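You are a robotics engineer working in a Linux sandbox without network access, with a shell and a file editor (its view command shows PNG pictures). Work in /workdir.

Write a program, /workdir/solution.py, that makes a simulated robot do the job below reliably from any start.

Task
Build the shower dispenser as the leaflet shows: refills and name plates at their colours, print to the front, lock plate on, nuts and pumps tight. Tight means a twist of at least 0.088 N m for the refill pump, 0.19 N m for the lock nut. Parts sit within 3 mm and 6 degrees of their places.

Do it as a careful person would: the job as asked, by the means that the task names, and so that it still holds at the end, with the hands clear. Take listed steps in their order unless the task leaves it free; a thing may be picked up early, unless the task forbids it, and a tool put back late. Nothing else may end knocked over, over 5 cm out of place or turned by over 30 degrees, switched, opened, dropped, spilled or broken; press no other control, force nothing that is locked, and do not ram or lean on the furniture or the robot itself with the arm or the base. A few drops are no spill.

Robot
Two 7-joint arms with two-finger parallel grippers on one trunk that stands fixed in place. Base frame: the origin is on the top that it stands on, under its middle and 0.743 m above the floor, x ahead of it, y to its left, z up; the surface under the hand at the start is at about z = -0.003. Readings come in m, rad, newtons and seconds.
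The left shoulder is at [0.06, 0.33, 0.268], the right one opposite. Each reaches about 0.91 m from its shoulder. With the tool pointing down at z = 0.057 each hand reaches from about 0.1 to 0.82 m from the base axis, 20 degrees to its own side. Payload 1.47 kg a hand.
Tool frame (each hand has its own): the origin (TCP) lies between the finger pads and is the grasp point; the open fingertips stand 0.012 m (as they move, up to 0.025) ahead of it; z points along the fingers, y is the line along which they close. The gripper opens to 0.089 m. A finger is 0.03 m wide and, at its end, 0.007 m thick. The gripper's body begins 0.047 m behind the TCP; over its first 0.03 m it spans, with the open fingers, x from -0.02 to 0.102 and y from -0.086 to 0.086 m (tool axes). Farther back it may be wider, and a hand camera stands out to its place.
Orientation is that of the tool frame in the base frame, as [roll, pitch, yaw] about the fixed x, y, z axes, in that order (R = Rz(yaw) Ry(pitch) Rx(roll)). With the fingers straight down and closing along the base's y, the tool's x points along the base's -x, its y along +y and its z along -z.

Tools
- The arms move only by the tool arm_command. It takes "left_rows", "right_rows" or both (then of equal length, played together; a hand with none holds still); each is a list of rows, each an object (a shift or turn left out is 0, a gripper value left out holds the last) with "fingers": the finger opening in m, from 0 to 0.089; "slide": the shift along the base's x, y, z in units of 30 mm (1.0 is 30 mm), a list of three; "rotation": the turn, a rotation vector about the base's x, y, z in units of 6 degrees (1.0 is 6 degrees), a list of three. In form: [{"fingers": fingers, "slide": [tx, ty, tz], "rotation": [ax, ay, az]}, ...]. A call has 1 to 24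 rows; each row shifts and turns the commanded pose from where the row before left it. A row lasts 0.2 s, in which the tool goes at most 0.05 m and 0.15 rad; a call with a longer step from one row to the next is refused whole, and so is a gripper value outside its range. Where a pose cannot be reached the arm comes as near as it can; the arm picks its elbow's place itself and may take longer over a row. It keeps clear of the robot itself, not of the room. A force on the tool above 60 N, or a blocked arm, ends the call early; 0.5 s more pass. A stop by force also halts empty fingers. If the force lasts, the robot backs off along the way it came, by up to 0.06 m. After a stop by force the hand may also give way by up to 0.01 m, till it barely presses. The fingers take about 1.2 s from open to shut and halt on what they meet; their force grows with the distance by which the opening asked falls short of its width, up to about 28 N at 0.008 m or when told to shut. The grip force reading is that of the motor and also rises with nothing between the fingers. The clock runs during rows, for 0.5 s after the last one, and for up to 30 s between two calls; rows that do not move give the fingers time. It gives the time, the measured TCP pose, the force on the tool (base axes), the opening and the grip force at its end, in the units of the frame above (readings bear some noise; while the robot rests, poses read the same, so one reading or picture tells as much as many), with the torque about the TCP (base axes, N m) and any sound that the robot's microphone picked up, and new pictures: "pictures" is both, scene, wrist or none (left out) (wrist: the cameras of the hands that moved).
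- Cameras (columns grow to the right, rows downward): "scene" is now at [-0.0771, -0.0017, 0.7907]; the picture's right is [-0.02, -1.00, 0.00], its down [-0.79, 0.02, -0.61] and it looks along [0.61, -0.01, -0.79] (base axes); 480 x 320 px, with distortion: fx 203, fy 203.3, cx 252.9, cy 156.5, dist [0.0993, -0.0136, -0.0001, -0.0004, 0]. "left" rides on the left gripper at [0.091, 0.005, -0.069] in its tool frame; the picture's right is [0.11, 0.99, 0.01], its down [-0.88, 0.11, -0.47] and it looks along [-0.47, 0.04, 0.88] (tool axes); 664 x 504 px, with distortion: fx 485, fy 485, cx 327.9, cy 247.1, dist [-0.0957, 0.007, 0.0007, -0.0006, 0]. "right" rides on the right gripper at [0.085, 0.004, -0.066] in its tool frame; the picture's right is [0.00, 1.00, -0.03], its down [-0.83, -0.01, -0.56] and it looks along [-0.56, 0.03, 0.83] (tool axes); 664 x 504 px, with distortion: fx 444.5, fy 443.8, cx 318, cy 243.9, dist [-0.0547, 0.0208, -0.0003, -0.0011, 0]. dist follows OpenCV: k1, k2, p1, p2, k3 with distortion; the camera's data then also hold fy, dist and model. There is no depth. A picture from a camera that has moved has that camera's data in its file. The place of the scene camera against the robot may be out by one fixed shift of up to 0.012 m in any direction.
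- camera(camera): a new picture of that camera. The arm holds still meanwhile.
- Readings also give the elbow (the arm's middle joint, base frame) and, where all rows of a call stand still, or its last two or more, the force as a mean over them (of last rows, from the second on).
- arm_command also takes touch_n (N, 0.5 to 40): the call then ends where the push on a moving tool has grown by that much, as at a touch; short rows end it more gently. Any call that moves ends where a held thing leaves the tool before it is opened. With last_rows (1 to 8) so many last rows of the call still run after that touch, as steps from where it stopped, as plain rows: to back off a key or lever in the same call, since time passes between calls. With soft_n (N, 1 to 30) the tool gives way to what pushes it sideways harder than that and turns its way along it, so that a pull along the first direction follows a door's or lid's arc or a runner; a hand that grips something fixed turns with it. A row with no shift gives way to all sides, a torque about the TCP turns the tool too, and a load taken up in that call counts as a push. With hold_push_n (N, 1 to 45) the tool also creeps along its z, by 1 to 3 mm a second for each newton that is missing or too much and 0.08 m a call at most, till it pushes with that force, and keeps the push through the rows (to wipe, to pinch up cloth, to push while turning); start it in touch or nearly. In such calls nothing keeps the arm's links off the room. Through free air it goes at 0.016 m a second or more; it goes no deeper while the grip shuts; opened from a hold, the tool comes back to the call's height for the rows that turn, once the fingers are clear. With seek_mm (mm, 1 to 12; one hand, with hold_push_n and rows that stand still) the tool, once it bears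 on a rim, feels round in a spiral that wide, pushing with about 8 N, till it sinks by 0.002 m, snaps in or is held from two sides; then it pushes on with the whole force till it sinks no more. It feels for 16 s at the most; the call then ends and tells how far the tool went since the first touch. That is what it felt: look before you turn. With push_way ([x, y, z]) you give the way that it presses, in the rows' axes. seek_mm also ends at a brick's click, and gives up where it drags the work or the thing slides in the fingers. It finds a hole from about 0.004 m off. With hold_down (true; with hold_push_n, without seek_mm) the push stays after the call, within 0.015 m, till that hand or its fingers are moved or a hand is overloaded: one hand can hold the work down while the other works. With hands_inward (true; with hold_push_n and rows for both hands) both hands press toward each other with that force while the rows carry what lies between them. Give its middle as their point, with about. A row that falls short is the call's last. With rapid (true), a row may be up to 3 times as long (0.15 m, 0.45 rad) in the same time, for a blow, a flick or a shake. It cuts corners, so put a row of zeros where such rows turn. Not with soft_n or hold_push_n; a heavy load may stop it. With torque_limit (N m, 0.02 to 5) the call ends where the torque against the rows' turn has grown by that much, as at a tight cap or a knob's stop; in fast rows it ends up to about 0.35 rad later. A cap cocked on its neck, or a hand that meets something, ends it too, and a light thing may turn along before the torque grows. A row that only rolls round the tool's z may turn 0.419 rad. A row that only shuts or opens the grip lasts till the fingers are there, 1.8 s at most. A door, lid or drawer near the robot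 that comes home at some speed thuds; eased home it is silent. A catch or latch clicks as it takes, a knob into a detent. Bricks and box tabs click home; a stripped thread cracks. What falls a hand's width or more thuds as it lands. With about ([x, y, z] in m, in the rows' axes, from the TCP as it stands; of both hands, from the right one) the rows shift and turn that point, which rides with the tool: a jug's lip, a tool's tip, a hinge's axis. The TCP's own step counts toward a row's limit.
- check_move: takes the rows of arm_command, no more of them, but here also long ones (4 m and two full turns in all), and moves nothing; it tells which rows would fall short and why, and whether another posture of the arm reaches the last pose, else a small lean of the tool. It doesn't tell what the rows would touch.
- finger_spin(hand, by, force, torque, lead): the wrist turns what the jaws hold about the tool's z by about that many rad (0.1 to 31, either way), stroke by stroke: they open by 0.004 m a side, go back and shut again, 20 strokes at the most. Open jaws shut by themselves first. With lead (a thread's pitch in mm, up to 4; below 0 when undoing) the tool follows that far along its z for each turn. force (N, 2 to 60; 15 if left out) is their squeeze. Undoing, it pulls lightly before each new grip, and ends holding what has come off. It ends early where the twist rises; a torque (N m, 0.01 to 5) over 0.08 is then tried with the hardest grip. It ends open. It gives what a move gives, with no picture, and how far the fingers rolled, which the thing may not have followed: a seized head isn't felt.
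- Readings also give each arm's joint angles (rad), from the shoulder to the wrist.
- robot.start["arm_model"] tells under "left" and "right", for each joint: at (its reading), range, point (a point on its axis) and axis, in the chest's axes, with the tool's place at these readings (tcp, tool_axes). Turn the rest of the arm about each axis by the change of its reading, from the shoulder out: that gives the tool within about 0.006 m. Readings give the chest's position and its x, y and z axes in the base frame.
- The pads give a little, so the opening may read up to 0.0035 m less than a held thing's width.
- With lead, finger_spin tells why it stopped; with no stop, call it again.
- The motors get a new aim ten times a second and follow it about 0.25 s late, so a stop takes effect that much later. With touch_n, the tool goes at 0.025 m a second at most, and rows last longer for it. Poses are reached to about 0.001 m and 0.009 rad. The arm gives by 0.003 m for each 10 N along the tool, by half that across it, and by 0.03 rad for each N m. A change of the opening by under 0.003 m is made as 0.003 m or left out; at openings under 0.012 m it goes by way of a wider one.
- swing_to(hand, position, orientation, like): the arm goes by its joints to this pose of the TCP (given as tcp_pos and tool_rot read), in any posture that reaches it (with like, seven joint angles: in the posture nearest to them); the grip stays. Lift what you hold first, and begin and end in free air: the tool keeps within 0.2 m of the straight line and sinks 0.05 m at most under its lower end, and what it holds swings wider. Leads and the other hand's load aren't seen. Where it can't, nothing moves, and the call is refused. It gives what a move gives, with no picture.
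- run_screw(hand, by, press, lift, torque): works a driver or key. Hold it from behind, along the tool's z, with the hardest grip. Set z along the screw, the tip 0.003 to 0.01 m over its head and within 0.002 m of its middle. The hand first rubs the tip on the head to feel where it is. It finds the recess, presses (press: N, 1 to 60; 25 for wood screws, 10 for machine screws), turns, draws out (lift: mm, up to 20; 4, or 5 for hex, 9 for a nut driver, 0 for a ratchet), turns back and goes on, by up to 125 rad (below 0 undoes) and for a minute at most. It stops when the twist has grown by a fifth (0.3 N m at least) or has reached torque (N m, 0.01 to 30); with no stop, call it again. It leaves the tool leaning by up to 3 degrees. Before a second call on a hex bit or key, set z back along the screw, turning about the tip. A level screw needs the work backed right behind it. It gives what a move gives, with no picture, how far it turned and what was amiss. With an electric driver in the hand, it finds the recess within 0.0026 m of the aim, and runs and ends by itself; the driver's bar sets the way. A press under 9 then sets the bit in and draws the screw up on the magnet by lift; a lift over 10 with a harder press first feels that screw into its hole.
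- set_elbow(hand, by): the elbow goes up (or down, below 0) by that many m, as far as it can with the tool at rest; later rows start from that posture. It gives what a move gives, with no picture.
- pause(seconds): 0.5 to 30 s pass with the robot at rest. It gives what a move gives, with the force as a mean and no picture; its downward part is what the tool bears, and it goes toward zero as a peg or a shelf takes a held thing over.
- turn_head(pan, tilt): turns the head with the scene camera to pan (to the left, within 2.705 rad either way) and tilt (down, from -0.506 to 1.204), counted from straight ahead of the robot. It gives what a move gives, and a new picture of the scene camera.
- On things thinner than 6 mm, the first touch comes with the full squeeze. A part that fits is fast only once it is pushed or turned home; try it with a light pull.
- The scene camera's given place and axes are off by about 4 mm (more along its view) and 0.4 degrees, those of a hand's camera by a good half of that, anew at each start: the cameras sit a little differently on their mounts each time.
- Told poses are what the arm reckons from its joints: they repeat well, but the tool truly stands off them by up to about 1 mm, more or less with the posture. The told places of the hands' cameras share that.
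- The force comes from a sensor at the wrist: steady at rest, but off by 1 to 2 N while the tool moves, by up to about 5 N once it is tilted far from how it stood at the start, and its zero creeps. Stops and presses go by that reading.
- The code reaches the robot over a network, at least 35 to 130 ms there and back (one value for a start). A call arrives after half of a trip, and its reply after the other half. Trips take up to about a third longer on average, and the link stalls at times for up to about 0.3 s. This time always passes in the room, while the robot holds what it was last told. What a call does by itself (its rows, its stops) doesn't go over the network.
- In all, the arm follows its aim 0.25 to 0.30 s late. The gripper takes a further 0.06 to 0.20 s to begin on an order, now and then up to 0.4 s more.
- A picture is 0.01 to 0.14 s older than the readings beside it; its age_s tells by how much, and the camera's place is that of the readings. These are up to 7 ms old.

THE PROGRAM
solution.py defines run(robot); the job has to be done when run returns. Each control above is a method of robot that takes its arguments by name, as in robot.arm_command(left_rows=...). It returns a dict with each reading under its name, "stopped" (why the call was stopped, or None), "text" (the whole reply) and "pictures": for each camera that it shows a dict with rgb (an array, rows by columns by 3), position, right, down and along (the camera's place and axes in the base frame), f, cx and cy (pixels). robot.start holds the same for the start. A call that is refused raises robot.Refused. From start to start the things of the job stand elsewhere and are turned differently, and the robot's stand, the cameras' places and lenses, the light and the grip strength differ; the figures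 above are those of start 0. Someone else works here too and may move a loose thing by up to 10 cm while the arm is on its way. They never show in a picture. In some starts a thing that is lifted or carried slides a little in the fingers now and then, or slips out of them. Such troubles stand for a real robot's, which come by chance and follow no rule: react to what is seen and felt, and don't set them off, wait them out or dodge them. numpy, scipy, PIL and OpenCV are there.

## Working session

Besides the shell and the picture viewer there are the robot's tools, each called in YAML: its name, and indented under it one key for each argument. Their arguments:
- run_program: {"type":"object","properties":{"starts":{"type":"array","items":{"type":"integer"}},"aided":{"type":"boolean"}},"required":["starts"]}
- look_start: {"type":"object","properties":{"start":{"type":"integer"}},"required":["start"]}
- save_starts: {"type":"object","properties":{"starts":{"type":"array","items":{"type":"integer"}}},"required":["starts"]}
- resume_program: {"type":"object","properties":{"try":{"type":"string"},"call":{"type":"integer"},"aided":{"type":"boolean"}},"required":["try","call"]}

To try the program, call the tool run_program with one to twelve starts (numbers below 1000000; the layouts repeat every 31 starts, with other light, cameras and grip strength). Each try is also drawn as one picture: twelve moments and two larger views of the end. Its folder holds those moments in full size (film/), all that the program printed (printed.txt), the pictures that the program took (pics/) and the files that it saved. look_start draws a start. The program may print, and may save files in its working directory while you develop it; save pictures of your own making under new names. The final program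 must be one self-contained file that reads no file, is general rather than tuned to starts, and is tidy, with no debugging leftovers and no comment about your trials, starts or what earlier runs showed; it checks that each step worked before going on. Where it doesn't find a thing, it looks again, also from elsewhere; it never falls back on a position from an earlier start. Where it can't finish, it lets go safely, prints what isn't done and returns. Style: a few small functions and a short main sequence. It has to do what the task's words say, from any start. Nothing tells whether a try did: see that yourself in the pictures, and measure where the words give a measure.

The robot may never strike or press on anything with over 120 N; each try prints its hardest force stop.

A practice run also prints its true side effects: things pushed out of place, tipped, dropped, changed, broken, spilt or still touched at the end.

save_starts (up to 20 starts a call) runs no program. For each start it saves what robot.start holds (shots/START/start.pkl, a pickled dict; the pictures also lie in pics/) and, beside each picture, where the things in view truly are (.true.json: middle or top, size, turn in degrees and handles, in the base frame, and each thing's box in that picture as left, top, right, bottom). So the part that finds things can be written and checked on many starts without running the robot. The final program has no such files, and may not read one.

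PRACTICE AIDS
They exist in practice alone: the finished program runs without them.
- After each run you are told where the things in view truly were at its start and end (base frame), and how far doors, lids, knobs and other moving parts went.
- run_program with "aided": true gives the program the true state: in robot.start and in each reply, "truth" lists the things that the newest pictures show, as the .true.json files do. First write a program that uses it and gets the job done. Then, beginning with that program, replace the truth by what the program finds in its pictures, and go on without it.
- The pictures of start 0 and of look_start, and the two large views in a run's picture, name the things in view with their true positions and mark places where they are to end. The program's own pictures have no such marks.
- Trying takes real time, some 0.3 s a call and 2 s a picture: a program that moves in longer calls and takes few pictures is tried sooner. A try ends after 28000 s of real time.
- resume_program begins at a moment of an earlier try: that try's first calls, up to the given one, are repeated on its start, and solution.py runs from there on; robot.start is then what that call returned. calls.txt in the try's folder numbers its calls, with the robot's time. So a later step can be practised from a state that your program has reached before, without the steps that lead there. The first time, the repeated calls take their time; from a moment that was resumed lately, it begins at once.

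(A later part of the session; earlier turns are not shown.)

```bash
cd /workdir && cat src/c_vision.py
```

```text
@dataclass(eq=False)
class Thing:
    kind: str
    pose: np.ndarray
    size: float = 1.0
    colour: str = None
    added: tuple = ()  # further solids, at their true size

    @property
    def shape(self):
        return [Solid(*np.multiply(s[:8], self.size), s.hole) for s in SHAPES[self.kind]] + list(self.added)

    @property
    def place(self):
        return self.pose[:3, 3]

    @property
    def upright(self):
        return self.pose[2, 2] > 0.7

    def __str__(self):
        return f'{self.colour or ""} {self.kind}'.strip()

    def at(self, pose):
        return replace(self, pose=pose)

    def point(self, *points):
        """Points given in the part's nominal measures, in the base frame."""
        return apply(self.pose, np.multiply(points, self.size))

    def turned(self, yaw):
        return self.at(frame(*self.place, rz=yaw) @ frame(*-self.place) @ self.pose)

    def flipped(self):
        return self.at(self.pose @ frame(z=self.shape[0].z1, ry=pi))

    def holders(self):
        """What may hide its foot while it stands on its tray."""
        kind = f'{self.kind} holder'
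        return [Thing(kind, self.pose, self.size)] if kind in SHAPES and self.upright else []

    def surface(self):
        return apply(self.pose, SURFACES[self.kind] * self.size)

    def core(self):
        """Some points well inside its main body."""
        s = SHAPES[self.kind][0]
        return self.point(*(np.vstack([CORNERS, CORNERS * [0, 1, 0]]) * [0.55 * s.hx, 0.55 * s.hy, 0] + [s.x, s.y, (s.z0 + s.z1) / 2]))

    def distance(self, points):
        points = apply(inv(self.pose), points)
        outside = np.min([solid_distance(s, points) for s in self.shape if not s.hole], 0)
        return np.max([outside] + [-solid_distance(s, points) for s in self.shape if s.hole], 0)

    def overlaps(self, others):
        inside = 0.6 * self.surface() + 0.4 * self.core().mean(0)
        return any(other.distance(inside).min() < -1 for other in others)


def clearance(shape, poses, things):
    """How near the shape comes to any of the things, in any of these poses (20 at most)."""
    points = np.vstack([np.empty((0, 3))] + [thing.surface() for thing in things])
    reach = np.max([[abs(s.x) + s.hx, abs(s.y) + s.hy, s.z1] for s in shape], 0) + 20
    points = np.vstack([apply(inv(pose), points) for pose in poses])
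    near = points[(np.abs(points[:, :2]) < reach[:2]).all(1) & (points[:, 2] < reach[2])]
    return min(solid_distance(s, near).min(initial=20) for s in shape)


# ---------------------------------------------------------------- seeing

FAIR_FIT, GOOD_FIT = 0.45, 0.65


class Setback(Exception):
    """A step did not go as planned."""


def fingertip(width):
    return np.sqrt(55 ** 2 - (width / 2 - 9) ** 2) - 30


def sample(image, pixels):
    grid = pixels.astype(np.float32).reshape(len(pixels), -1, 2)
    return cv2.remap(image, grid, None, cv2.INTER_LINEAR).reshape(pixels.shape[:-1] + image.shape[2:])


def edge_direction(image):
    """The edges of a picture as complex numbers with twice their angle (from its rows' axis to its columns')."""
    flat = np.sqrt(image + 20)
    twice = -np.sum((cv2.Sobel(flat, -1, 0, 1) + 1j * cv2.Sobel(flat, -1, 1, 0)) ** 2, 2)
    real, imag, power = (cv2.GaussianBlur(m, (0, 0), 0.8) for m in (twice.real, twice.imag, np.abs(twice)))
    return (real + 1j * imag) / (power + 12)


class View:
    """One picture of a hand camera."""

    def __init__(self, picture, arm):
        self.lens, self.arm = picture, arm
        self.tool, width = arm.pose, arm.width
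        axes = np.transpose([picture['right'], picture['down'], picture['along']])
        self.told = frame(*np.multiply(picture['position'], 1000), *Rotation.from_matrix(axes).as_rotvec())
        self.tone = cv2.GaussianBlur(picture['rgb'].astype(np.float32), (0, 0), 0.8)
        self.edges = edge_direction(self.tone)
        self.grain = np.median(norm(np.diff(np.sqrt(cv2.blur(self.tone, (1, 5)) + 20), axis=1), axis=2)) + 0.01
        self.clear = np.pad(np.ones(np.subtract(self.tone.shape[:2], 10), np.float32), 5)
        for side in (-1, 1):
            for x, out, back in ((16, 8, -1.5), (9, 14, 8)):
                box = product((-x, x), side * (width / 2 + np.array([-0.3, out])), fingertip(width) - np.array([back, 60]))
                self.blank(apply(self.tool, list(box)))

    def blank(self, points):
        """From now on, what lies behind these points counts as hidden."""
        cv2.fillConvexPoly(self.clear, cv2.convexHull(self.pixels(points).astype(np.int32)), 0)

    @property
    def pose(self):
        return self.told @ self.arm.mount_error

    def project(self, points):
        """Pixels of points given in the camera's axes."""
        x, y = np.moveaxis(np.clip(points[..., :2] / np.maximum(points[..., 2:], 1), -1.3, 1.3), -1, 0)
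        k1, k2, p1, p2, k3 = self.lens['dist']
        r = x * x + y * y
        gain = 1 + r * (k1 + r * (k2 + r * k3))
        u = x * gain + 2 * p1 * x * y + p2 * (r + 2 * x * x)
        v = y * gain + p1 * (r + 2 * y * y) + 2 * p2 * x * y
        return np.stack([self.lens['f'] * u + self.lens['cx'], self.lens['fy'] * v + self.lens['cy']], -1)

    def pixels(self, points):
        return self.project(apply(inv(self.pose), points))

    def sees(self, points, others=()):
        if not len(points):
            return np.zeros(0, bool)
        seen = sample(self.clear, self.pixels(points)) > 0.9
        for other in others:
            back = inv(other.pose)
            seen &= ~hidden(other.shape, apply(back, points), apply(back, self.pose[:3, 3]))
        return seen

    def colours(self, points):
        return sample(self.tone, self.pixels(points))

    def likeness(self, points, colour):
        """How much (0 to 1) the picture has that colour at the points."""
        hue, tolerance, saturation = COLOURS[colour]
        rgb = (self.colours(points) / self.arm.grey).astype(np.float32)
        hsv = cv2.cvtColor(rgb.reshape(-1, 1, 3), cv2.COLOR_RGB2HSV).reshape(rgb.shape)
        return np.clip(2.5 - 2.5 * np.abs(hsv[..., 0] - hue) / tolerance, 0, 1) * np.clip(3 * hsv[..., 1] / saturation - 2, 0, 1)

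    def best_shift(self, pixels, normals, reach):
        """The shift that lays an outline best on the picture's edges."""
        edges, span = np.pad(self.edges, reach), 2 * reach + 1
        score = sum((edges[v:v + span, u:u + span] * complex(*normal) ** 2).real
                    for (u, v), normal in zip(np.round(pixels).astype(int), normals))
        shifts = np.mgrid[-reach:reach + 1, -reach:reach + 1][::-1]
        score *= 1 - 0.1 * np.sum(shifts ** 2, 0) / (reach ** 2 + 1)
        return shifts.reshape(2, -1)[:, score.argmax()]

    def nearest_edges(self, pixels, normals, reach):
        """Distance along each normal to the likeliest edge, and its strength (0 to 1)."""
        steps = np.arange(-reach - 1, reach + 1.01, 0.5)
        lines = pixels[:, None] + normals[:, None] * steps[:, None]
        along = (normals[:, ::-1] * [1, -1])[:, None]
        profile = np.sqrt(sum(sample(self.tone, lines + k * along) for k in (-2, -1, 0, 1, 2)) / 5 + 20)
        slope = norm(profile[:, 2:] - profile[:, :-2], axis=2)
        before, here, after = slope[:, :-2], slope[:, 1:-1], slope[:, 2:]
        score = ((here > before) & (here >= after)) * np.sqrt(here) * np.exp(-(steps[2:-2] / reach) ** 2)
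        offset = steps[2:-2] + 0.25 * (after - before) / np.maximum(2 * here - before - after, 1e-6)
        top = np.arange(len(score)), score.argmax(1)
        strength = (score[top] > 0) * np.clip(here[top] / self.grain / 3 - 0.7, 0, 1)
        return np.where(strength > 0, offset[top], 0), strength


def fit_edges(thing, views, others, in_camera, sigma, slack):
    """Fits the parameters x of in_camera(x, view), the thing's pose in each camera, to the pictures' edges.

    The thing may be up to slack mm from where x = 0 puts it.
    Returns x and the share of the thing's outline that lies on an edge."""
    x, share = np.zeros(len(sigma)), 0
    for leeway, reach in ((1, 6), (1, 5), (0.5, 4), (0.3, 3), (0, 3), (0, 2), (0, 2)):
        misses, slopes, strengths = [], [], []
        for view in views:
            pose = in_camera(x * sigma, view)
            mm = norm(pose[:3, 3]) / view.lens['f']
            points, tangents = outline(thing.shape, inv(pose)[:3, 3], 4 * mm)
            seen = view.sees(apply(view.pose @ pose, points), others)
            if seen.any():
                points, tangents = points[seen], tangents[seen]
                pixels = view.project(apply(pose, points))
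                normals = unit(view.project(apply(pose, points + tangents / 10)) - pixels)[:, ::-1] * [1, -1]
                shift = view.best_shift(pixels, normals, int(leeway * slack / mm))
                miss, strength = view.nearest_edges(pixels + shift, normals, reach)
                nudged = [view.project(apply(in_camera((x + dx) * sigma, view), points)) for dx in np.eye(len(x)) / 100]
                slopes.append(100 * np.sum((nudged - pixels) * normals, 2).T)
                misses.append(miss + normals @ shift)
                strengths.append(strength)
        if not misses:
            return x * sigma, 0
        miss, slope, strength = map(np.concatenate, (misses, slopes, strengths))
        step = 0 * x
        for tolerance in reach * np.array([4, 1, 0.6, 0.4, 0.4, 0.4]):
            weight = 0.3 * strength / (1 + ((miss - slope @ step) / tolerance) ** 2) ** 2
            step = np.linalg.solve(slope.T @ (slope * weight[:, None]) + np.eye(len(x)), slope.T @ (weight * miss) - x)
        x = x + step
        share = np.sum(strength * (np.abs(miss - slope @ step) < 1.2)) / (len(miss) + 8)
    return x * sigma, share


def refine(thing, views, others=(), sigma=(3, 3, 1, 0, 0, 0.05), slack=5, pivot=None):
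    """The thing where the pictures show it, and how well it fits there. It is moved in the pivot's axes."""
    pivot = frame(*thing.place) if pivot is None else pivot

    def moved(x):
        return pivot @ frame(*x) @ inv(pivot) @ thing.pose

    x, share = fit_edges(thing, views, others, lambda x, view: inv(view.pose) @ moved(x), np.array(sigma), slack)
    seen = thing.at(moved(x))
    return seen, share * min(1, 2 * tint(seen, views, others)) if thing.colour else share


def best(fits):
    return max(fits, key=lambda fit: fit[1], default=(None, 0))


def settle(thing, views, others, yaws=(0,), slack=5):
    """Like refine, for a thing that may lean. It is taken to lean only where that fits clearly better."""
    fits = [(*refine(thing.turned(yaw), views, others, sigma=(3, 3, 3, lean, lean, 0.1), slack=slack), lean)
            for yaw, lean in product(yaws, (0, 0.15))]
    return best((seen, fit - lean / 2) for seen, fit, lean in fits)


def confirm(seen, fit, least=FAIR_FIT):
    if fit < least:
        raise Setback(f'the {seen} is not where it was expected')
    return seen.pose


def consensus(views, grid, measure):
    """The mean of measure(view, grid) over the views that see each point."""
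    seen = [cv2.erode(sample(view.clear, view.pixels(grid)), None) for view in views]
    return sum(part * measure(view, grid) for view, part in zip(views, seen)) / (sum(seen) + 0.5)


def match(maps, points, weights, yaws, cell):
    """The mean of weight * map at the points, for each turn and shift of the points."""
    spots = points @ [1, 1j, 0] / cell
    margin = int(np.abs(spots).max()) + 2
    padded = {id(m): np.pad(m, margin) for m in {id(m): m for m in maps}.values()}
    rows, columns = maps[0].shape
    scores = np.zeros((len(yaws), rows, columns), np.float32)
    for score, turn in zip(scores, np.exp(1j * yaws)):
        for level, spot, weight in zip(maps, spots * turn, weights(turn)):
            i, j = margin + round(spot.real), margin + round(spot.imag)
            score += (padded[id(level)][i:i + rows, j:j + columns] * weight.item()).real
    return scores / len(points)


def search(thing, views, low, high, cell, yaws):
    """Likely poses, best first, of a thing that rests as given, anywhere between two corners."""
    grid = np.moveaxis(np.mgrid[low[0]:high[0]:cell, low[1]:high[1]:cell, 0:1][..., 0], 0, -1)
    gap = 1.5 + max(s.hx + s.hy for s in thing.shape) / 15
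    points, tangents = outline(thing.shape, apply(inv(thing.pose), [1, 2, 1e4]), gap)
    points, tangents = apply(thing.pose, points), tangents @ thing.pose[:3, :3].T @ [1, 1j, 0]
    points, tangents = points[np.abs(tangents) > 0.8], tangents[np.abs(tangents) > 0.8]
    heights = np.round(points[:, 2] / 3) * 3
    levels = {z: consensus(views, grid + UP * z, lambda view, at: edge_direction(view.colours(at)))
              for z in set(heights)}
    scores = match([levels[z] for z in heights], points, lambda turn: (tangents * turn).conj() ** 2, yaws, cell)
    if thing.colour:
        core = thing.core()
        within, above = (consensus(views, grid + UP * z, lambda view, at: view.likeness(at, thing.colour))
                         for z in (core[:, 2].mean(), heights.max() + 8))
        scores *= match([within * (1 - thing.upright * above ** 2)] * len(core), core, lambda turn: np.ones(len(core)), yaws, cell)
    score, yaw = scores.max(0), yaws[scores.argmax(0)]
    while True:
        top = np.unravel_index(score.argmax(), score.shape)
        yield thing.at(frame(*grid[top], rz=yaw[top]) @ thing.pose)
        score[norm(grid - grid[top], axis=2) < 15] = -1


def tint(thing, views, others):
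    """How much of the thing shows its own colour."""
    core = thing.core()
    likeness = np.concatenate([view.likeness(core, thing.colour)[view.sees(core, others)] for view in views])
    return (likeness.sum() + 0.5) / (len(likeness) + 1)


def lettering(thing, view, others):
    """By how much the lines of print on the thing's front are lighter than the gaps between them."""
    if thing.kind not in PRINT:
        return 0
    front = -SHAPES[thing.kind][0].hy
    rows = [thing.point(*product(range(-13, 14), [front], np.add(PRINT[thing.kind], up))) for up in (-5, 0, 5)]
    seen = np.all([view.sees(row, others + [thing]) for row in rows], 0)
    below, line, above = (np.log(view.colours(row) + 10).mean(1) for row in rows)
    return np.mean(seen * np.clip(line - np.maximum(below, above), 0, 0.2))


def read_tags(stand, views):
    """The colour of each bay."""
    def likeness(x, colour):
        tag = stand.point(*product(range(x - 15, x + 16, 5), [SLOT_Y - 6.4], (17.5, 19, 20.5)))
        return max(np.mean(view.likeness(tag, colour) * view.sees(tag, [stand])) for view in views)

    score, order = max((sum(map(likeness, BAYS, order)), order) for order in permutations(TAGS))
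    if score < 1.2:
        raise Setback('the colour tags of the stand cannot be read')
    return dict(zip(BAYS, order))
```

```bash
cd /workdir && cat src/d_arms.py src/e_bench.py
```

```text
# ---------------------------------------------------------------- the arms

WIDE_OPEN, WRIST_RANGE = 89, 2.6
# An arm keeps its wrist within these distances of its shoulder, and turns outwards by no more than this.
NEAREST, FARTHEST, OUTWARDS = 225, 641, 0.22


def down(yaw, pitch=0):
    """The tool pointing down, with its camera on the side yaw and its body leaning that way by pitch."""
    return frame(rz=yaw) @ frame(ry=pitch) @ frame(rx=pi)


def hand_shape(width):
    """Boxes round the hand, in the tool frame: fingers, links, body, cable, camera, wrist."""
    w, t = width / 2, fingertip(width)
    finger = [(15, 7, t - 45, t), (8, 13, t - 45, t - 8), (8, 24, t - 66, t - 36), (8, 38, t - 80, t - 50), (8, 53, t - 92, t - 62)]
    return [Solid(0, side * (w + thick / 2), hx, thick / 2, z0, z1) for hx, thick, z0, z1 in finger for side in (-1, 1)] + [
        Solid(0, 0, 24, 53, -120, -47), Solid(-28, 0, 28, 16, -120, -83),
        Solid(91, 0, 21, 25, -120, -59), Solid(0, 0, 45, 53, -290, -120)]


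HAND_CORNERS = np.array([(s.x + x, y, s.z1) for s in hand_shape(0)[-4:] for x in (-s.hx, s.hx) for y in (-s.hy, s.hy)])


class Dropped(Setback):
    """The hand has lost its load."""


class NoWay(Setback):
    """The robot has refused a move."""


class Arm:
    def __init__(self, robot, name, side):
        self.robot, self.name, self.side = robot, name, side
        self.shoulder = np.array([60, 330 * side, 268])
        self.home = frame(285, 370 * side, 560) @ down(0.8 * side)
        self.mount_error, self.grey = np.eye(4), np.ones(3)
        self.load = self.picked_at = None  # what it holds (in the tool frame), and where that came from
        self.read(robot.start)
        self.aim = self.pose

    def read(self, reply):
        place, angles, width, torque = (reply[f'{self.name}_{key}'] for key in ('tcp_pos', 'tool_rot', 'width', 'ft_torque'))
        self.pose = frame(*np.multiply(place, 1000), *Rotation.from_euler('xyz', angles).as_rotvec())
        self.width, self.twist = 1000 * width, torque[2]

    def call(self, control, **arguments):
        try:
            reply = getattr(self.robot, control)(**arguments)
        except self.robot.Refused as refusal:
            self.aim = self.pose
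            raise NoWay(refusal) from None
        self.read(reply)
        if reply['stopped']:
            self.aim = self.pose
        if self.load and (self.width < 15 or 'left the tool' in (reply['stopped'] or '')):
            lost, self.load = self.load, None
            raise Dropped(f'the {lost} slipped out of the fingers')
        return reply['stopped']

    def rows(self, rows, **options):
        for first in range(0, len(rows), 24):
            if stopped := self.call('arm_command', **{f'{self.name}_rows': rows[first:first + 24]}, **options):
                return stopped

    def push(self, *poses, **options):
        """Goes through the poses in straight lines. Tells what stopped it, if anything did."""
        rows = []
        for a, b in zip((self.aim,) + poses, poses):
            shift, turn = (b - a)[:3, 3] / 30, np.degrees(turn_between(a, b)) / 6
            count = int(max(norm(shift), norm(turn)) + 0.999)
            rows += [{'slide': list(shift / count), 'rotation': list(turn / count)} for _ in range(count)]
        self.aim = poses[-1]
        return self.rows(rows, **options)

    def move(self, *poses, **options):
        """Goes through free air, and makes up for what it falls short."""
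        for way, tolerance in ((poses, 1.6), (poses[-1:], 5)):
            if stopped := self.push(*way, **options):
                raise Setback(stopped)
            if norm((self.pose - self.aim)[:3, 3]) < tolerance:
                return
            self.aim = self.pose
        raise Setback(f'the {self.name} arm fell short')

    def roll(self, angle, rate, **options):
        count = int(np.ceil(abs(angle) / rate))
        self.aim = self.aim @ frame(rz=-angle)
        return self.rows([{'rotation': [0, 0, np.degrees(angle / count) / 6]} for _ in range(count)], **options)

    def grip(self, width):
        if abs(width - self.width) > 1:
            self.rows([{'fingers': width / 1000}])

    def swing(self, pose):
        posture = [-self.side * self.bearing(pose), 0.2, 0, 1.8, 0, 1, self.side * np.clip(self.wrist(pose), -3, 3)]
        angles = Rotation.from_matrix(pose[:3, :3]).as_euler('xyz')
        self.aim = pose
        if stopped := self.call('swing_to', hand=self.name, position=list(pose[:3, 3] / 1000),
                                orientation=list(angles), like=posture):
            raise Setback(stopped)

    def picture(self):
        self.call('pause', seconds=0.5)
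        return View(self.robot.camera(camera=self.name)['pictures'][self.name], self)

    def bearing(self, pose):
        return heading(apply(pose, -247 * UP) - self.shoulder)

    def wrist(self, pose):
        """The angle of the last joint, counter-clockwise from above."""
        return wrap(heading(pose[:, 1]) + pi / 2 - self.bearing(pose))

    def stretch(self, pose):
        """The distance from the shoulder to the wrist."""
        x, y, z = apply(inv(pose), self.shoulder)
        return np.hypot(z + 247, np.hypot(x, y) - 76)

    def within_reach(self, pose, margin=0):
        for _ in range(6):
            outwards = (apply(pose, -247 * UP) - self.shoulder)[:2]
            excess = max(0, self.stretch(pose) + margin - FARTHEST) + min(0, norm(outwards) - NEAREST)
            pose = frame(*-excess * unit(outwards)) @ pose
        return pose


# ---------------------------------------------------------------- the bench

FREE_AIR, OVERVIEW, SLIDING = 195, 340, (3, 3, 0, 0, 0, 0.05)
AREA = (230, -560), (780, 560)


class Bench:
    """What is known to be on the table, and the arms' ways above it."""

    def __init__(self, robot):
        self.right, self.left = self.arms = Arm(robot, 'right', -1), Arm(robot, 'left', 1)
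        self.stand = self.leaflet = None
        self.wanted, self.loose, self.mounted, self.fixtures, self.overview = [], [], [], [], []
        self.in_doubt = False  # whether things may have changed unseen
        self.missed = []  # tool poses at which a part could not be taken
        self.mirages = []  # places at which a closer look showed no part
        self.pump_turn = 0.0  # from catching on its thread to tight

    @property
    def table(self):
        return self.stand.place[2]

    def others(self, *but):
        return [thing for thing in [self.stand, self.leaflet] + self.loose + self.mounted if thing and thing not in but]

    def safe_height(self, pose, load):
        """From this height on, the tool and its load can turn and travel freely."""
        hanging = pose[2, 3] - apply(pose, load.surface())[:, 2].min() if load else 0
        height = FREE_AIR + max(hanging, 25)
        while self.leaflet and self.leaflet.distance([*pose[:2, 3], height + 50]) < 135:
            height += 5
        return height

    def way_up(self, arm, pose, load):
        climb = max(0, self.safe_height(pose, load) - pose[2, 3])
        return [arm.within_reach(frame(z=z) @ pose) for z in np.linspace(0, climb, int(np.ceil(climb / 30)) + 1)]

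    def fly(self, arm, goal):
        """Takes the tool to the goal, or as near above it as is safe."""
        height = max(self.safe_height(pose, arm.load) for pose in (arm.aim, goal))
        start, end = (frame(z=max(0, height - pose[2, 3])) @ pose for pose in (arm.aim, goal))
        arm.move(*self.way_up(arm, arm.aim, arm.load)[1:], arm.within_reach(start))
        try:
            arm.swing(arm.within_reach(end, margin=15))
        except NoWay:
            arm.swing(arm.home)
            arm.swing(arm.within_reach(end, margin=15))
        arm.move(self.way_up(arm, goal, arm.load)[-1])

    def park(self, arm):
        if norm((arm.pose - arm.home)[:2, 3]) > 30:
            self.fly(arm, arm.home)

    def travel(self, arm, goal):
        self.park(self.left if arm is self.right else self.right)
        self.fly(arm, goal)

    def descend(self, arm, goal):
        arm.move(*self.way_up(arm, goal, arm.load)[::-1], touch_n=5)

    def look(self, arm, point, yaw, pitch=0, height=FREE_AIR):
        """A picture of the point from the side yaw."""
        pose = frame(*point[:2], height, rz=yaw) @ frame(x=130 + 300 * pitch) @ down(0, pitch)
        while arm.side * arm.bearing(pose) > OUTWARDS:
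            pose = frame(y=-5 * arm.side) @ pose
        self.travel(arm, arm.within_reach(pose, margin=20))
        arm.grip(WIDE_OPEN)
        return arm.picture()

    def look_over(self, arm, y):
        return [self.look(arm, (480, y), yaw, height=OVERVIEW) for yaw in (pi / 2, 0, -pi / 2)]

    def move_stand(self, pose):
        shift = pose @ inv(self.stand.pose)
        for thing in [self.stand] + self.mounted:
            thing.pose = shift @ thing.pose

    def assembly(self):
        """The stand and what is mounted on it, as one thing."""
        places = [apply(inv(self.stand.pose), part.place) for part in self.mounted]
        return replace(self.stand, added=[s._replace(x=s.x + x, y=s.y + y, z0=s.z0 + z, z1=s.z1 + z)
                                          for part, (x, y, z) in zip(self.mounted, places) for s in part.shape])

    def sight_stand(self, views):
        self.move_stand(confirm(*refine(self.assembly(), views, self.loose, sigma=SLIDING)))


def find_stand(stand, views):
    found = islice(search(stand.at(frame(z=stand.place[2])), views, (250, -330), (780, 330), 3, turns(90)), 4)
    return best(refine(guess.at(guess.pose @ flip), views, sigma=SLIDING, slack=8)
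                for guess in found for flip in (frame(), frame(y=-28, rz=pi), frame(rz=pi)))[0]


def calibrate(bench, arm, views):
    """Measures the stand from several sides, and with it the mount and the colour cast of the arm's camera."""
    stand, front = bench.stand, heading(-bench.stand.pose[:, 1])
    for yaw, pitch in ((0, 0.35), (0.8, -0.35), (pi / 2, 0), (pi, 0.35), (pi + 0.8, -0.35), (-pi / 2, 0)):
        with suppress(Setback):
            views = views + [bench.look(arm, stand.place, front + yaw, pitch)]

    def in_camera(x, view):
        return inv(view.pose @ frame(*x[5:])) @ stand.pose @ frame(*x[:3], rz=x[3]) @ np.diag([1 + x[4]] * 3 + [1])

    for _ in range(3):
        x, fit = fit_edges(stand, views, (), in_camera, np.array([5, 5, 5, 0.05, 0.03, 3, 3, 5] + [0.005] * 3), 10)
        stand = Thing('stand', stand.pose @ frame(*x[:3], rz=x[3]), stand.size * (1 + x[4]))
        arm.mount_error = arm.mount_error @ frame(*x[5:])
    if fit < 0.65:
        arm.mount_error = np.eye(4)
        raise Setback('the pictures of the stand do not agree')
    deck = stand.point(*product((-100, -95, 95, 100), [-40], [DECK]))
    greys = np.vstack([view.colours(deck)[view.sees(deck)] for view in views])
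    arm.grey = np.median(greys / greys.mean(1, keepdims=True), 0)
    bench.stand = stand
    return views


def get_bearings(bench):
    """Finds the stand and the leaflet, and tells the colour of each bay."""
    for arm in bench.left, bench.right:
        views = bench.look_over(arm, 0)
        bench.stand = find_stand(bench.stand or Thing('stand', frame(z=-4)), views)
        if not bench.leaflet:
            views += [bench.look(arm, (330, 0), yaw, height=OVERVIEW) for yaw in (-0.6, 0.6)]
            leaflet = Thing('leaflet', frame(z=bench.table, rx=np.radians(65)))
            bench.leaflet = next(search(leaflet, views, (50, -350), (450, 350), 4, np.arange(0.8, 2.4, 0.03)))
        views = calibrate(bench, arm, views)
    return read_tags(bench.stand, views)


def guesses(bench, part, rest, height):
    """The likeliest free places in the overview for a part that rests so."""
    resting = part.at(frame(z=bench.table + (height + rest[2, 3]) * part.size - rest[2, 3]) @ rest)
    period = 2 * pi / (SYMMETRY.get(part.kind, 1) if resting.upright else 1)
    yaws = np.arange(0, period, 5 / norm(resting.surface()[:, :2], axis=1).max())
    on_stand = height > DECK and height != LAID_OUT[part.kind]
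    found = search(resting, bench.overview, *(bench.stand.place + [[-140], [140]] if on_stand else AREA), 2, yaws)
    return islice((guess for guess in islice(found, 40) if not guess.overlaps(bench.others())), 6)


def detect(bench, part, rests, heights, least):
    """Adds the part to the loose things, if the overview shows it. Tells whether it does."""
    fits = [settle(guess, bench.overview, bench.others() + guess.holders())
            for rest, height in product(rests, heights) for guess in guesses(bench, part, rest, height)]
    found, fit = best((seen, fit - 0.1 * sum(norm(seen.place - place) < 15 for place in bench.mirages))
                      for seen, fit in fits if not seen.overlaps(bench.others()))
    if fit > least:
        bench.loose.append(found)
    return fit > least


def survey(bench):
    """Looks over the whole table, and finds the stand again."""
    bench.overview = bench.look_over(bench.right, -240) + bench.look_over(bench.left, 240)
    bench.loose = []
    stand, fit = refine(bench.assembly(), bench.overview, sigma=SLIDING)
    if fit < 0.55:
        stand = find_stand(bench.assembly(), bench.overview + bench.look_over(bench.left, 0))
    bench.move_stand(stand.pose)


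def find_parts(bench, parts):
    """Finds the parts in the overview; those that are not as they were laid out, from more sides and in any position."""
    missing = [part for kind, height in LAID_OUT.items() for part in parts
               if part.kind == kind and not detect(bench, part, [frame()], [height], GOOD_FIT)]
    bench.fixtures = bench.fixtures or [holder for part in bench.loose for holder in part.holders()]
    if missing:
        bench.overview += bench.look_over(bench.left, 0)
    for part in missing:
        if not detect(bench, part, FALLEN[part.kind], LANDINGS[part.kind], 0.55):
            detect(bench, part, [frame()], [LAID_OUT[part.kind]], FAIR_FIT)


def free_spots(bench):
    """Places on the table, the plainest first."""
    grid = np.moveaxis(np.mgrid[320:680:4, -360:360:4, 0:1][..., 0], 0, -1) + UP * bench.table
    edges = np.abs(consensus(bench.overview, grid, lambda view, at: edge_direction(view.colours(at))))
    clutter = cv2.blur(edges ** 2, (19, 19))[9:-9:6, 9:-9:6].ravel()
    return grid[9:-9:6, 9:-9:6].reshape(-1, 3)[clutter.argsort()[:40]]
```

```bash
cd /workdir && cat src/f_handling.py
```

```text
# ---------------------------------------------------------------- choosing a grasp

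# A seat is a pose against its mate; a grasp is the tool's pose against the part.
Job = namedtuple('Job', 'part mate seat')
Plan = namedtuple('Plan', 'arm part grasp width ease mate seat', defaults=(0, None, None))


def grasp_at(lowest, width, yaw, pitch=0):
    """The grasp whose fingertips come down to that height of the part."""
    return frame(z=lowest + 15 * abs(np.sin(pitch))) @ down(yaw, pitch) @ frame(z=-fingertip(width))


def side_up(part):
    """The side of a lying part that faces up."""
    side = heading(part.pose[2])
    return np.round(side / (pi / 2)) * pi / 2 if part.kind in PRINT else side


def standing_hold(bench, part):
    tips, width = np.multiply(HOLDS[part.kind].standing, part.size)
    return max(tips, min(0.7, bench.table + 5 - part.place[2])), width


def slanted_grasps(part, sides):
    """Grasps that serve both while the part stands and while it lies with one of these sides up."""
    tips, width, gap = np.multiply(HOLDS[part.kind].lying, part.size)
    for side, (yaw, pitch) in product(sides, ((0, 0.6), (pi, 0.6 - pi / 2), (0, pi / 2), (pi, -pi / 2))):
        depth = min(12, part.shape[0].hy - 15 * np.cos(pitch) - gap)
        yield frame(rz=side) @ frame(x=-depth) @ grasp_at(tips, width, yaw, pitch), width


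def grasps(bench, part):
    """The grasps for a part as it rests now, each with the part's width there."""
    hold = HOLDS[part.kind]
    if part.upright:
        tips, width = standing_hold(bench, part)
        return [(grasp_at(tips, width, yaw, pitch), width) for yaw, pitch in product(hold.yaws, hold.pitches)]
    if part.flipped().upright:
        flip = inv(part.pose) @ part.flipped().pose
        return [(flip @ grasp, width) for grasp, width in slanted_grasps(part, hold.yaws)]
    return list(slanted_grasps(part, [side_up(part)]))


def makeshift_grasps(bench, part):
    """Grasps that only serve to put the part elsewhere: off its middle, aslant, or end to end."""
    hold, body = HOLDS[part.kind], part.shape[0]
    if part.flipped().upright or part.kind == 'pump':
        return list(slanted_grasps(part, turns(12))) if part.upright else []
    if part.upright:
        ground, (tips, width) = frame(), standing_hold(bench, part)
        spans = [(yaw, width, body.hx + body.hy - width / 2) for yaw in hold.yaws]
    else:
        ground = frame(rz=side_up(part)) @ frame(-body.hy, 0, body.z1 / 2, ry=pi / 2)
        _, width, tips = np.multiply(hold.lying, part.size)
        spans = [(yaw, width, body.z1 / 2) for yaw in (0, pi)]
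        spans += [(yaw, body.z1, body.hx - body.r) for yaw in (-pi / 2, pi / 2) if body.z1 < WIDE_OPEN]
    return [(ground @ frame(rz=yaw) @ frame(x=shift * length) @ grasp_at(tips, width, 0, pitch), width)
            for (yaw, width, length), shift, pitch in product(spans, (0, -0.65, 0.65), (0, -0.3, 0.3, -0.6))]


def jaw_room(bench, plan, pose):
    """How much room the hand has round the part at that pose, and with which opening."""
    way = bench.way_up(plan.arm, pose @ plan.grasp, plan.part.at(inv(plan.grasp)))
    options = [(-np.inf, 0)]
    for play in (12, 5, 2.2):
        if play > max(options)[0]:
            gap = clearance(hand_shape(plan.width + 2 * play), way, bench.others(plan.part) + bench.fixtures)
            options.append((min(play, gap), plan.width + 2 * play))
    return max(options)


def ease(bench, plan, pose):
    """How well the arm can hold the part at that pose."""
    arm, tool = plan.arm, pose @ plan.grasp
    if (tool[2, 2] > -0.45 or abs(tool[2, 1]) > 0.5 or apply(tool, HAND_CORNERS)[:, 2].min() < bench.table + 10
            or arm.stretch(frame(z=HOLDS[plan.part.kind].rise) @ tool) > FARTHEST):
        return -np.inf
    room = jaw_room(bench, plan, pose)[0]
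    strain = 15 * max(0, abs(arm.wrist(tool)) - WRIST_RANGE) + 10 * norm(tool[:2, 2]) + (arm.stretch(tool) / 450) ** 4
    return room - strain if room > 1.5 else -np.inf


def comes_alone(bench, plan):
    """Whether no other loose thing gets between the jaws or hangs over the part."""
    neighbours = [thing for thing in bench.loose if thing is not plan.part]
    way = [frame(z=z) @ plan.part.pose for z in range(0, 100, 5)]
    return (clearance(hand_shape(0), [pose @ plan.grasp for pose in way[::5]], neighbours + bench.fixtures) > 1
            and clearance(plan.part.shape[:1], way[4:], neighbours) > -1)


def ways_to_take(bench, part, options, arms):
    """Plans to take the part where it is, the easiest first."""
    def rated(plan):
        tool = part.pose @ plan.grasp
        misses = sum(norm((tool - miss) @ [0, 0, 24, 1]) < 6 and abs(tool[:, 1] @ miss[:, 1]) > 0.9 for miss in bench.missed)
        lever = norm((apply(tool, 24 * UP) - part.core().mean(0))[:2])
        return plan._replace(ease=ease(bench, plan, part.pose) - 12 * misses - 0.1 * lever if misses < 2 else -np.inf)

    plans = sorted((rated(Plan(arm, part, *option)) for arm, option in product(arms, options)), key=lambda plan: -plan.ease)
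    return (plan for plan in plans if plan.ease > -np.inf and comes_alone(bench, plan))


def easiest(plans):
    return max((plan for plan in plans if plan.ease > -np.inf), key=lambda plan: plan.ease, default=None)


def choose(bench, takes, mate, seats):
    """The easiest way from one of the takes to one of the seats, if there is any."""
    known = {}

    def rated(plan, seat):
        key = plan.arm, *np.round(seat @ plan.grasp, 2).flat
        if key not in known:
            known[key] = ease(bench, plan, mate.pose @ seat)
        from_behind = plan.part.kind == 'name plate' and plan.grasp[1, 0] > 0.9
        return plan._replace(mate=mate, seat=seat, ease=plan.ease + known[key] - 8 * from_behind)

    return easiest(rated(plan, seat) for plan, seat in product(takes, seats))


def arms_for(bench, job):
    """The arms that may do the job: to turn a part, an arm has to reach it from straight above."""
    above = job.mate.pose @ job.seat @ grasp_at(*HOLDS[job.part.kind].standing, 0)
    near, far = sorted(bench.arms, key=lambda arm: arm.stretch(above))
    return [near] if job.part.kind in THREADS and far.stretch(above) > FARTHEST else [near, far]


def releases(bench, job):
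    """The poses against its mate in which a part may be let go."""
    kind = job.part.kind
    yaws = [bench.pump_turn] if kind == 'pump' else [0] if kind in PRINT else turns(SYMMETRY[kind])
    return [job.seat @ frame(z=HOLDS[kind].release * job.part.size, rz=yaw) for yaw in yaws]


def to_seat(bench, parts, job):
    takes = [plan for part in parts if part.upright
             for plan in ways_to_take(bench, part, grasps(bench, part), arms_for(bench, job))]
    return choose(bench, takes, job.mate, releases(bench, job))


def best_takes(bench, part):
    takes = list(islice(ways_to_take(bench, part, grasps(bench, part) + makeshift_grasps(bench, part), bench.arms), 60))
    return [plan for plan in takes if plan.ease > takes[0].ease - 16]


def to_spot(bench, takes, spot, rests, onward):
    """A way to rest the part on a spot of the table such that there is a way onward."""
    plans, part = [], takes[0].part
    for stance in (frame(rz=yaw) @ rest for yaw, rest in product(turns(8), rests)):
        resting = part.at(spot.pose @ stance)
        if (clearance(part.shape, [resting.pose], bench.others() + bench.fixtures) > 15
                and (plan := choose(bench, takes, spot, [stance])) and (then := onward(resting))):
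            plans.append(plan._replace(ease=plan.ease + then.ease))
    return easiest(plans)


def choose_relay(bench, part, job):
    """The next move with a part that cannot go straight to its seat: onto its feet, or else to where there is room for that."""
    def to_feet(takes, spot):
        if part.kind == 'pump':
            return choose(bench, takes, job.mate, [job.seat @ frame(z=12, rz=yaw) for yaw in turns(12)])
        return takes and to_spot(bench, takes, spot, [frame()], lambda standing: to_seat(bench, [standing], job))

    def to_room(takes, spot):
        return to_spot(bench, takes, spot, ways_to_lie(part), lambda laid: to_feet(best_takes(bench, laid), spot))

    if takes := best_takes(bench, part):
        return next(filter(None, (way(takes, spot) for spot, way in product(free_spots(bench), (to_feet, to_room)))), None)


# ---------------------------------------------------------------- handling

def find_print(part, views, others):
    """The part, turned so that its front is where print is seen, if any is."""
    twins = [part.at(part.pose @ frame(rz=yaw)) for yaw in turns(SYMMETRY[part.kind])]
    twin, score = best((twin, lettering(twin, view, others)) for twin, view in product(twins, views))
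    return twin if score > 0.05 else None


def inspect(bench, part):
    """Measures a loose part from opposite sides, and goes on round it until its print is seen."""
    arm = bench.left if part.place[1] > 0 else bench.right
    views, others = [], bench.others(part) + part.holders()
    first = heading(part.pose[:, 0]) + (3 * pi / 4 if part.kind == 'refill' else pi / 2)
    for turn in (0, pi / 2, pi / 4, -pi / 4):
        views += [bench.look(arm, part.core().mean(0), first + turn + side) for side in (0, pi)]
        part.pose = confirm(*settle(part, views, others, (0, 0.12, -0.12)), least=0.55)
        if read := find_print(part, views, others) if part.kind in PRINT else part:
            break
    if not read and part.kind == 'name plate':
        read = find_print(part.flipped(), views, bench.others(part))
    if not read and part.upright:
        raise Setback(f'no print is seen on the {part}')
    part.pose = (read or part).pose


def pick(bench, plan):
    arm, part, grasp, width = plan[:4]
    opening = jaw_room(bench, plan, part.pose)[1]
    above = frame(z=part.surface()[:, 2].max() + 35 - (part.pose @ grasp)[2, 3])
    bench.travel(arm, part.pose @ grasp)
    arm.grip(opening)
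    bench.missed.append(part.pose @ grasp)
    bench.descend(arm, above @ part.pose @ grasp)
    leeway = 3, 3, 0, 0, 0, 0.02 * (part.kind != 'nut')
    part.pose = confirm(*refine(part, [arm.picture()], bench.others(part) + part.holders(), sigma=leeway))
    arm.grip(min(opening, width + 6))
    arm.push(above @ part.pose @ grasp, part.pose @ grasp, touch_n=4)
    if (arm.pose - part.pose @ grasp)[2, 3] > 4.5:
        raise Setback(f'something is in the way to the {part}')
    arm.grip(0)
    if abs(arm.width - width) > 2.5:
        arm.grip(opening)
        raise Setback(f'the jaws did not close on the {part}')
    bench.missed.pop()
    x, _, z = apply(inv(arm.pose), (part.pose @ grasp)[:3, 3])
    arm.load, arm.picked_at = part.at(frame(x, 0, z) @ inv(grasp)), part.pose
    bench.loose.remove(part)
    bench.fixtures += part.holders() if part.kind == 'pump' and part.place[2] < POST_TOP else []


def see_load(bench, arm):
    """Sees how the load sits in the fingers. Returns the picture, with the load blanked out."""
    view = arm.picture()
    load, others = arm.load.at(arm.pose @ arm.load.pose), bench.others()
    pivot = frame(*apply(arm.pose, 15 * UP), rz=heading(arm.pose[:, 1]) - pi / 2)
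    yaw = 0.02 if load.kind in ('name plate', 'pump') else 0.003
    (sunk, sunk_fit), (askew, askew_fit) = (
        best(refine(load.at(frame(z=-drop) @ load.pose), [view], others, sigma=sigma, slack=slack, pivot=pivot) for drop in drops)
        for sigma, slack, drops in (((0.12, 0.25, 2, 0, 0.004, yaw), 1, range(-3, 19, 3)),
                                    ((2, 0.3, 3, 0, 0.07, yaw), 10, (0, 10, 22, 36))))
    load = askew if askew_fit > max(FAIR_FIT, sunk_fit + 0.2) else sunk
    arm.load.pose = inv(arm.pose) @ load.pose
    view.blank(load.surface())
    return view


def let_go(bench, arm):
    """Opens the jaws as far as there is room. Returns the load as it was let go."""
    part, arm.load = arm.load.at(arm.pose @ arm.load.pose), None
    opening = jaw_room(bench, (arm, part, inv(part.pose) @ arm.pose, arm.width), part.pose)[1]
    arm.grip(opening)
    return part


def set_down(bench, arm, pose):
    """Rests the load on whatever is under that pose."""
    bench.travel(arm, pose @ inv(arm.load.pose))
    see_load(bench, arm)
    tool = pose @ inv(arm.load.pose)
    bench.descend(arm, frame(z=8) @ tool)
    arm.push(*(frame(z=z) @ tool for z in range(6, -8, -2)), touch_n=3)
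    bench.loose.append(let_go(bench, arm))


def take_aim(bench, plan, views):
    views.append(see_load(bench, plan.arm))
    bench.sight_stand(views)
    if plan.mate is not bench.stand:
        plan.mate.pose = refine(plan.mate, views, bench.others(plan.mate), sigma=(1, 1, 0, 0, 0, 0), slack=2)[0].pose


def insert(bench, plan):
    """Lowers the load into its seat, feeling for it if need be. Returns it as it was let go."""
    arm, hold, views = plan.arm, HOLDS[plan.part.kind], []
    entry = (hold.entry - hold.release) * plan.part.size

    def tool(height):
        return frame(z=height) @ plan.mate.pose @ plan.seat @ inv(arm.load.pose)

    def stuck():
        return (arm.pose - tool(0))[2, 3] > max(0.35 * entry, 2)

    bench.travel(arm, min((tool(0) @ frame(y=aside) for aside in (-80, 80)), key=arm.stretch))
    take_aim(bench, plan, views)
    bench.travel(arm, tool(0))
    bench.descend(arm, tool(entry + 12))
    take_aim(bench, plan, views)
    arm.push(*map(tool, (entry + 6, entry + 3, entry, entry - 2, 0.5, -1, -2.5)), touch_n=4)
    if stuck():
        arm.rows([{}] * 4, hold_push_n=4, push_way=[0, 0, -1])
        see_load(bench, arm)
    if stuck():
        arm.rows([{}] * 2, hold_push_n=5, push_way=[0, 0, -1], seek_mm=3)
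    if stuck() or norm((arm.pose - tool(0))[:2, 3]) > 5:
        raise Setback(f'the {plan.part} does not go into its seat')
    return let_go(bench, arm)


def check_seat(bench, arm, part):
    """Makes sure that the part is where its pose says. Returns its pose as it is seen."""
    views = [arm.picture()]
    for turn in (0.6, -0.6, None):
        seen, fit = best(refine(part.turned(yaw), views, bench.others(part), sigma=(1, 1, 0.5, 0, 0, 0.05))
                         for yaw in ((0, 0.1, -0.1) if part.kind == 'pump' else (0,)))
        if fit > FAIR_FIT and norm(seen.place - part.place) < 3:
            return seen.pose
        if turn:
            views.append(bench.look(arm, part.place, heading(-bench.stand.pose[:, 1]) + turn, height=260))
            before = bench.stand.pose
            bench.sight_stand(views[1:])
            part.pose = bench.stand.pose @ inv(before) @ part.pose
    raise Setback(f'the {part} is not in its place')


# ---------------------------------------------------------------- threads

def turning_poses(part):
    tips, width = THREADS[part.kind].tips * part.size, HOLDS[part.kind].standing[1] * part.size
    return [part.pose @ grasp_at(tips, width, yaw) for yaw in HOLDS[part.kind].yaws]


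def wind_up(arm, part, way):
    """Opens round a threaded part and winds the wrist up for a stroke: way 1 undoes it, -1 tightens it."""
    start = max(turning_poses(part), key=lambda tool: (-way * arm.wrist(tool) - WRIST_RANGE) % (2 * pi))
    turn = arm.wrist(start) - arm.wrist(arm.aim)
    arm.grip(THREADS[part.kind].opening * part.size)
    arm.move(start @ frame(rz=turn), touch_n=5)
    arm.roll(turn, 0.4)
    return inv(arm.pose) @ part.pose


def tighten(arm, twist):
    """Turns on in small steps until the twist is well passed or the jaws slip. Tells whether it was passed."""
    arm.grip(0)
    most = -np.inf
    for _ in range(25):
        arm.roll(-0.025, 1)
        if (first := arm.twist) > twist:
            arm.call('pause', seconds=0.5)
            most = max(most, min(first, arm.twist + 0.01))
        if most > min(twist, arm.twist) + 0.07 or arm.wrist(arm.aim) < -WRIST_RANGE - 0.2:
            break
    return most > twist + 0.015


def screw(bench, arm, part):
    """Turns a part that has caught on its thread, stroke by stroke, until it is tight."""
    thread, start = THREADS[part.kind], min(turning_poses(part), key=lambda tool: abs(arm.wrist(tool)))
    bench.travel(arm, start)
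    arm.grip(thread.opening * part.size + 6)
    bench.descend(arm, start)
    try:
        for _ in range(20):
            held, slack = wind_up(arm, part, -1), arm.twist
            arm.grip(HOLDS[part.kind].standing[1] * part.size - 2)
            tight = arm.roll(-WRIST_RANGE - arm.wrist(arm.aim), 0.2, torque_limit=0.07) and tighten(arm, slack + thread.twist)
            part.pose = frame(*part.place, rz=heading((arm.pose @ held)[:, 0]))
            if tight:
                return
        raise Setback(f'the {part} does not get tight')
    finally:
        arm.grip(thread.opening * part.size + 6)


def unscrew(arm, part):
    """Undoes a threaded part and lifts it off."""
    for _ in range(6):
        held = wind_up(arm, part, 1)
        arm.grip(0)
        arm.roll(WRIST_RANGE - arm.wrist(arm.aim), 0.2)
        part.pose = frame(*part.place, rz=heading((arm.pose @ held)[:, 0]))
    held = wind_up(arm, part, 1) @ frame(z=HOLDS[part.kind].release * part.size)
    arm.grip(0)
    arm.load, arm.picked_at = part.at(held), arm.pose @ held
    arm.move(frame(z=20) @ arm.aim, touch_n=4)
```

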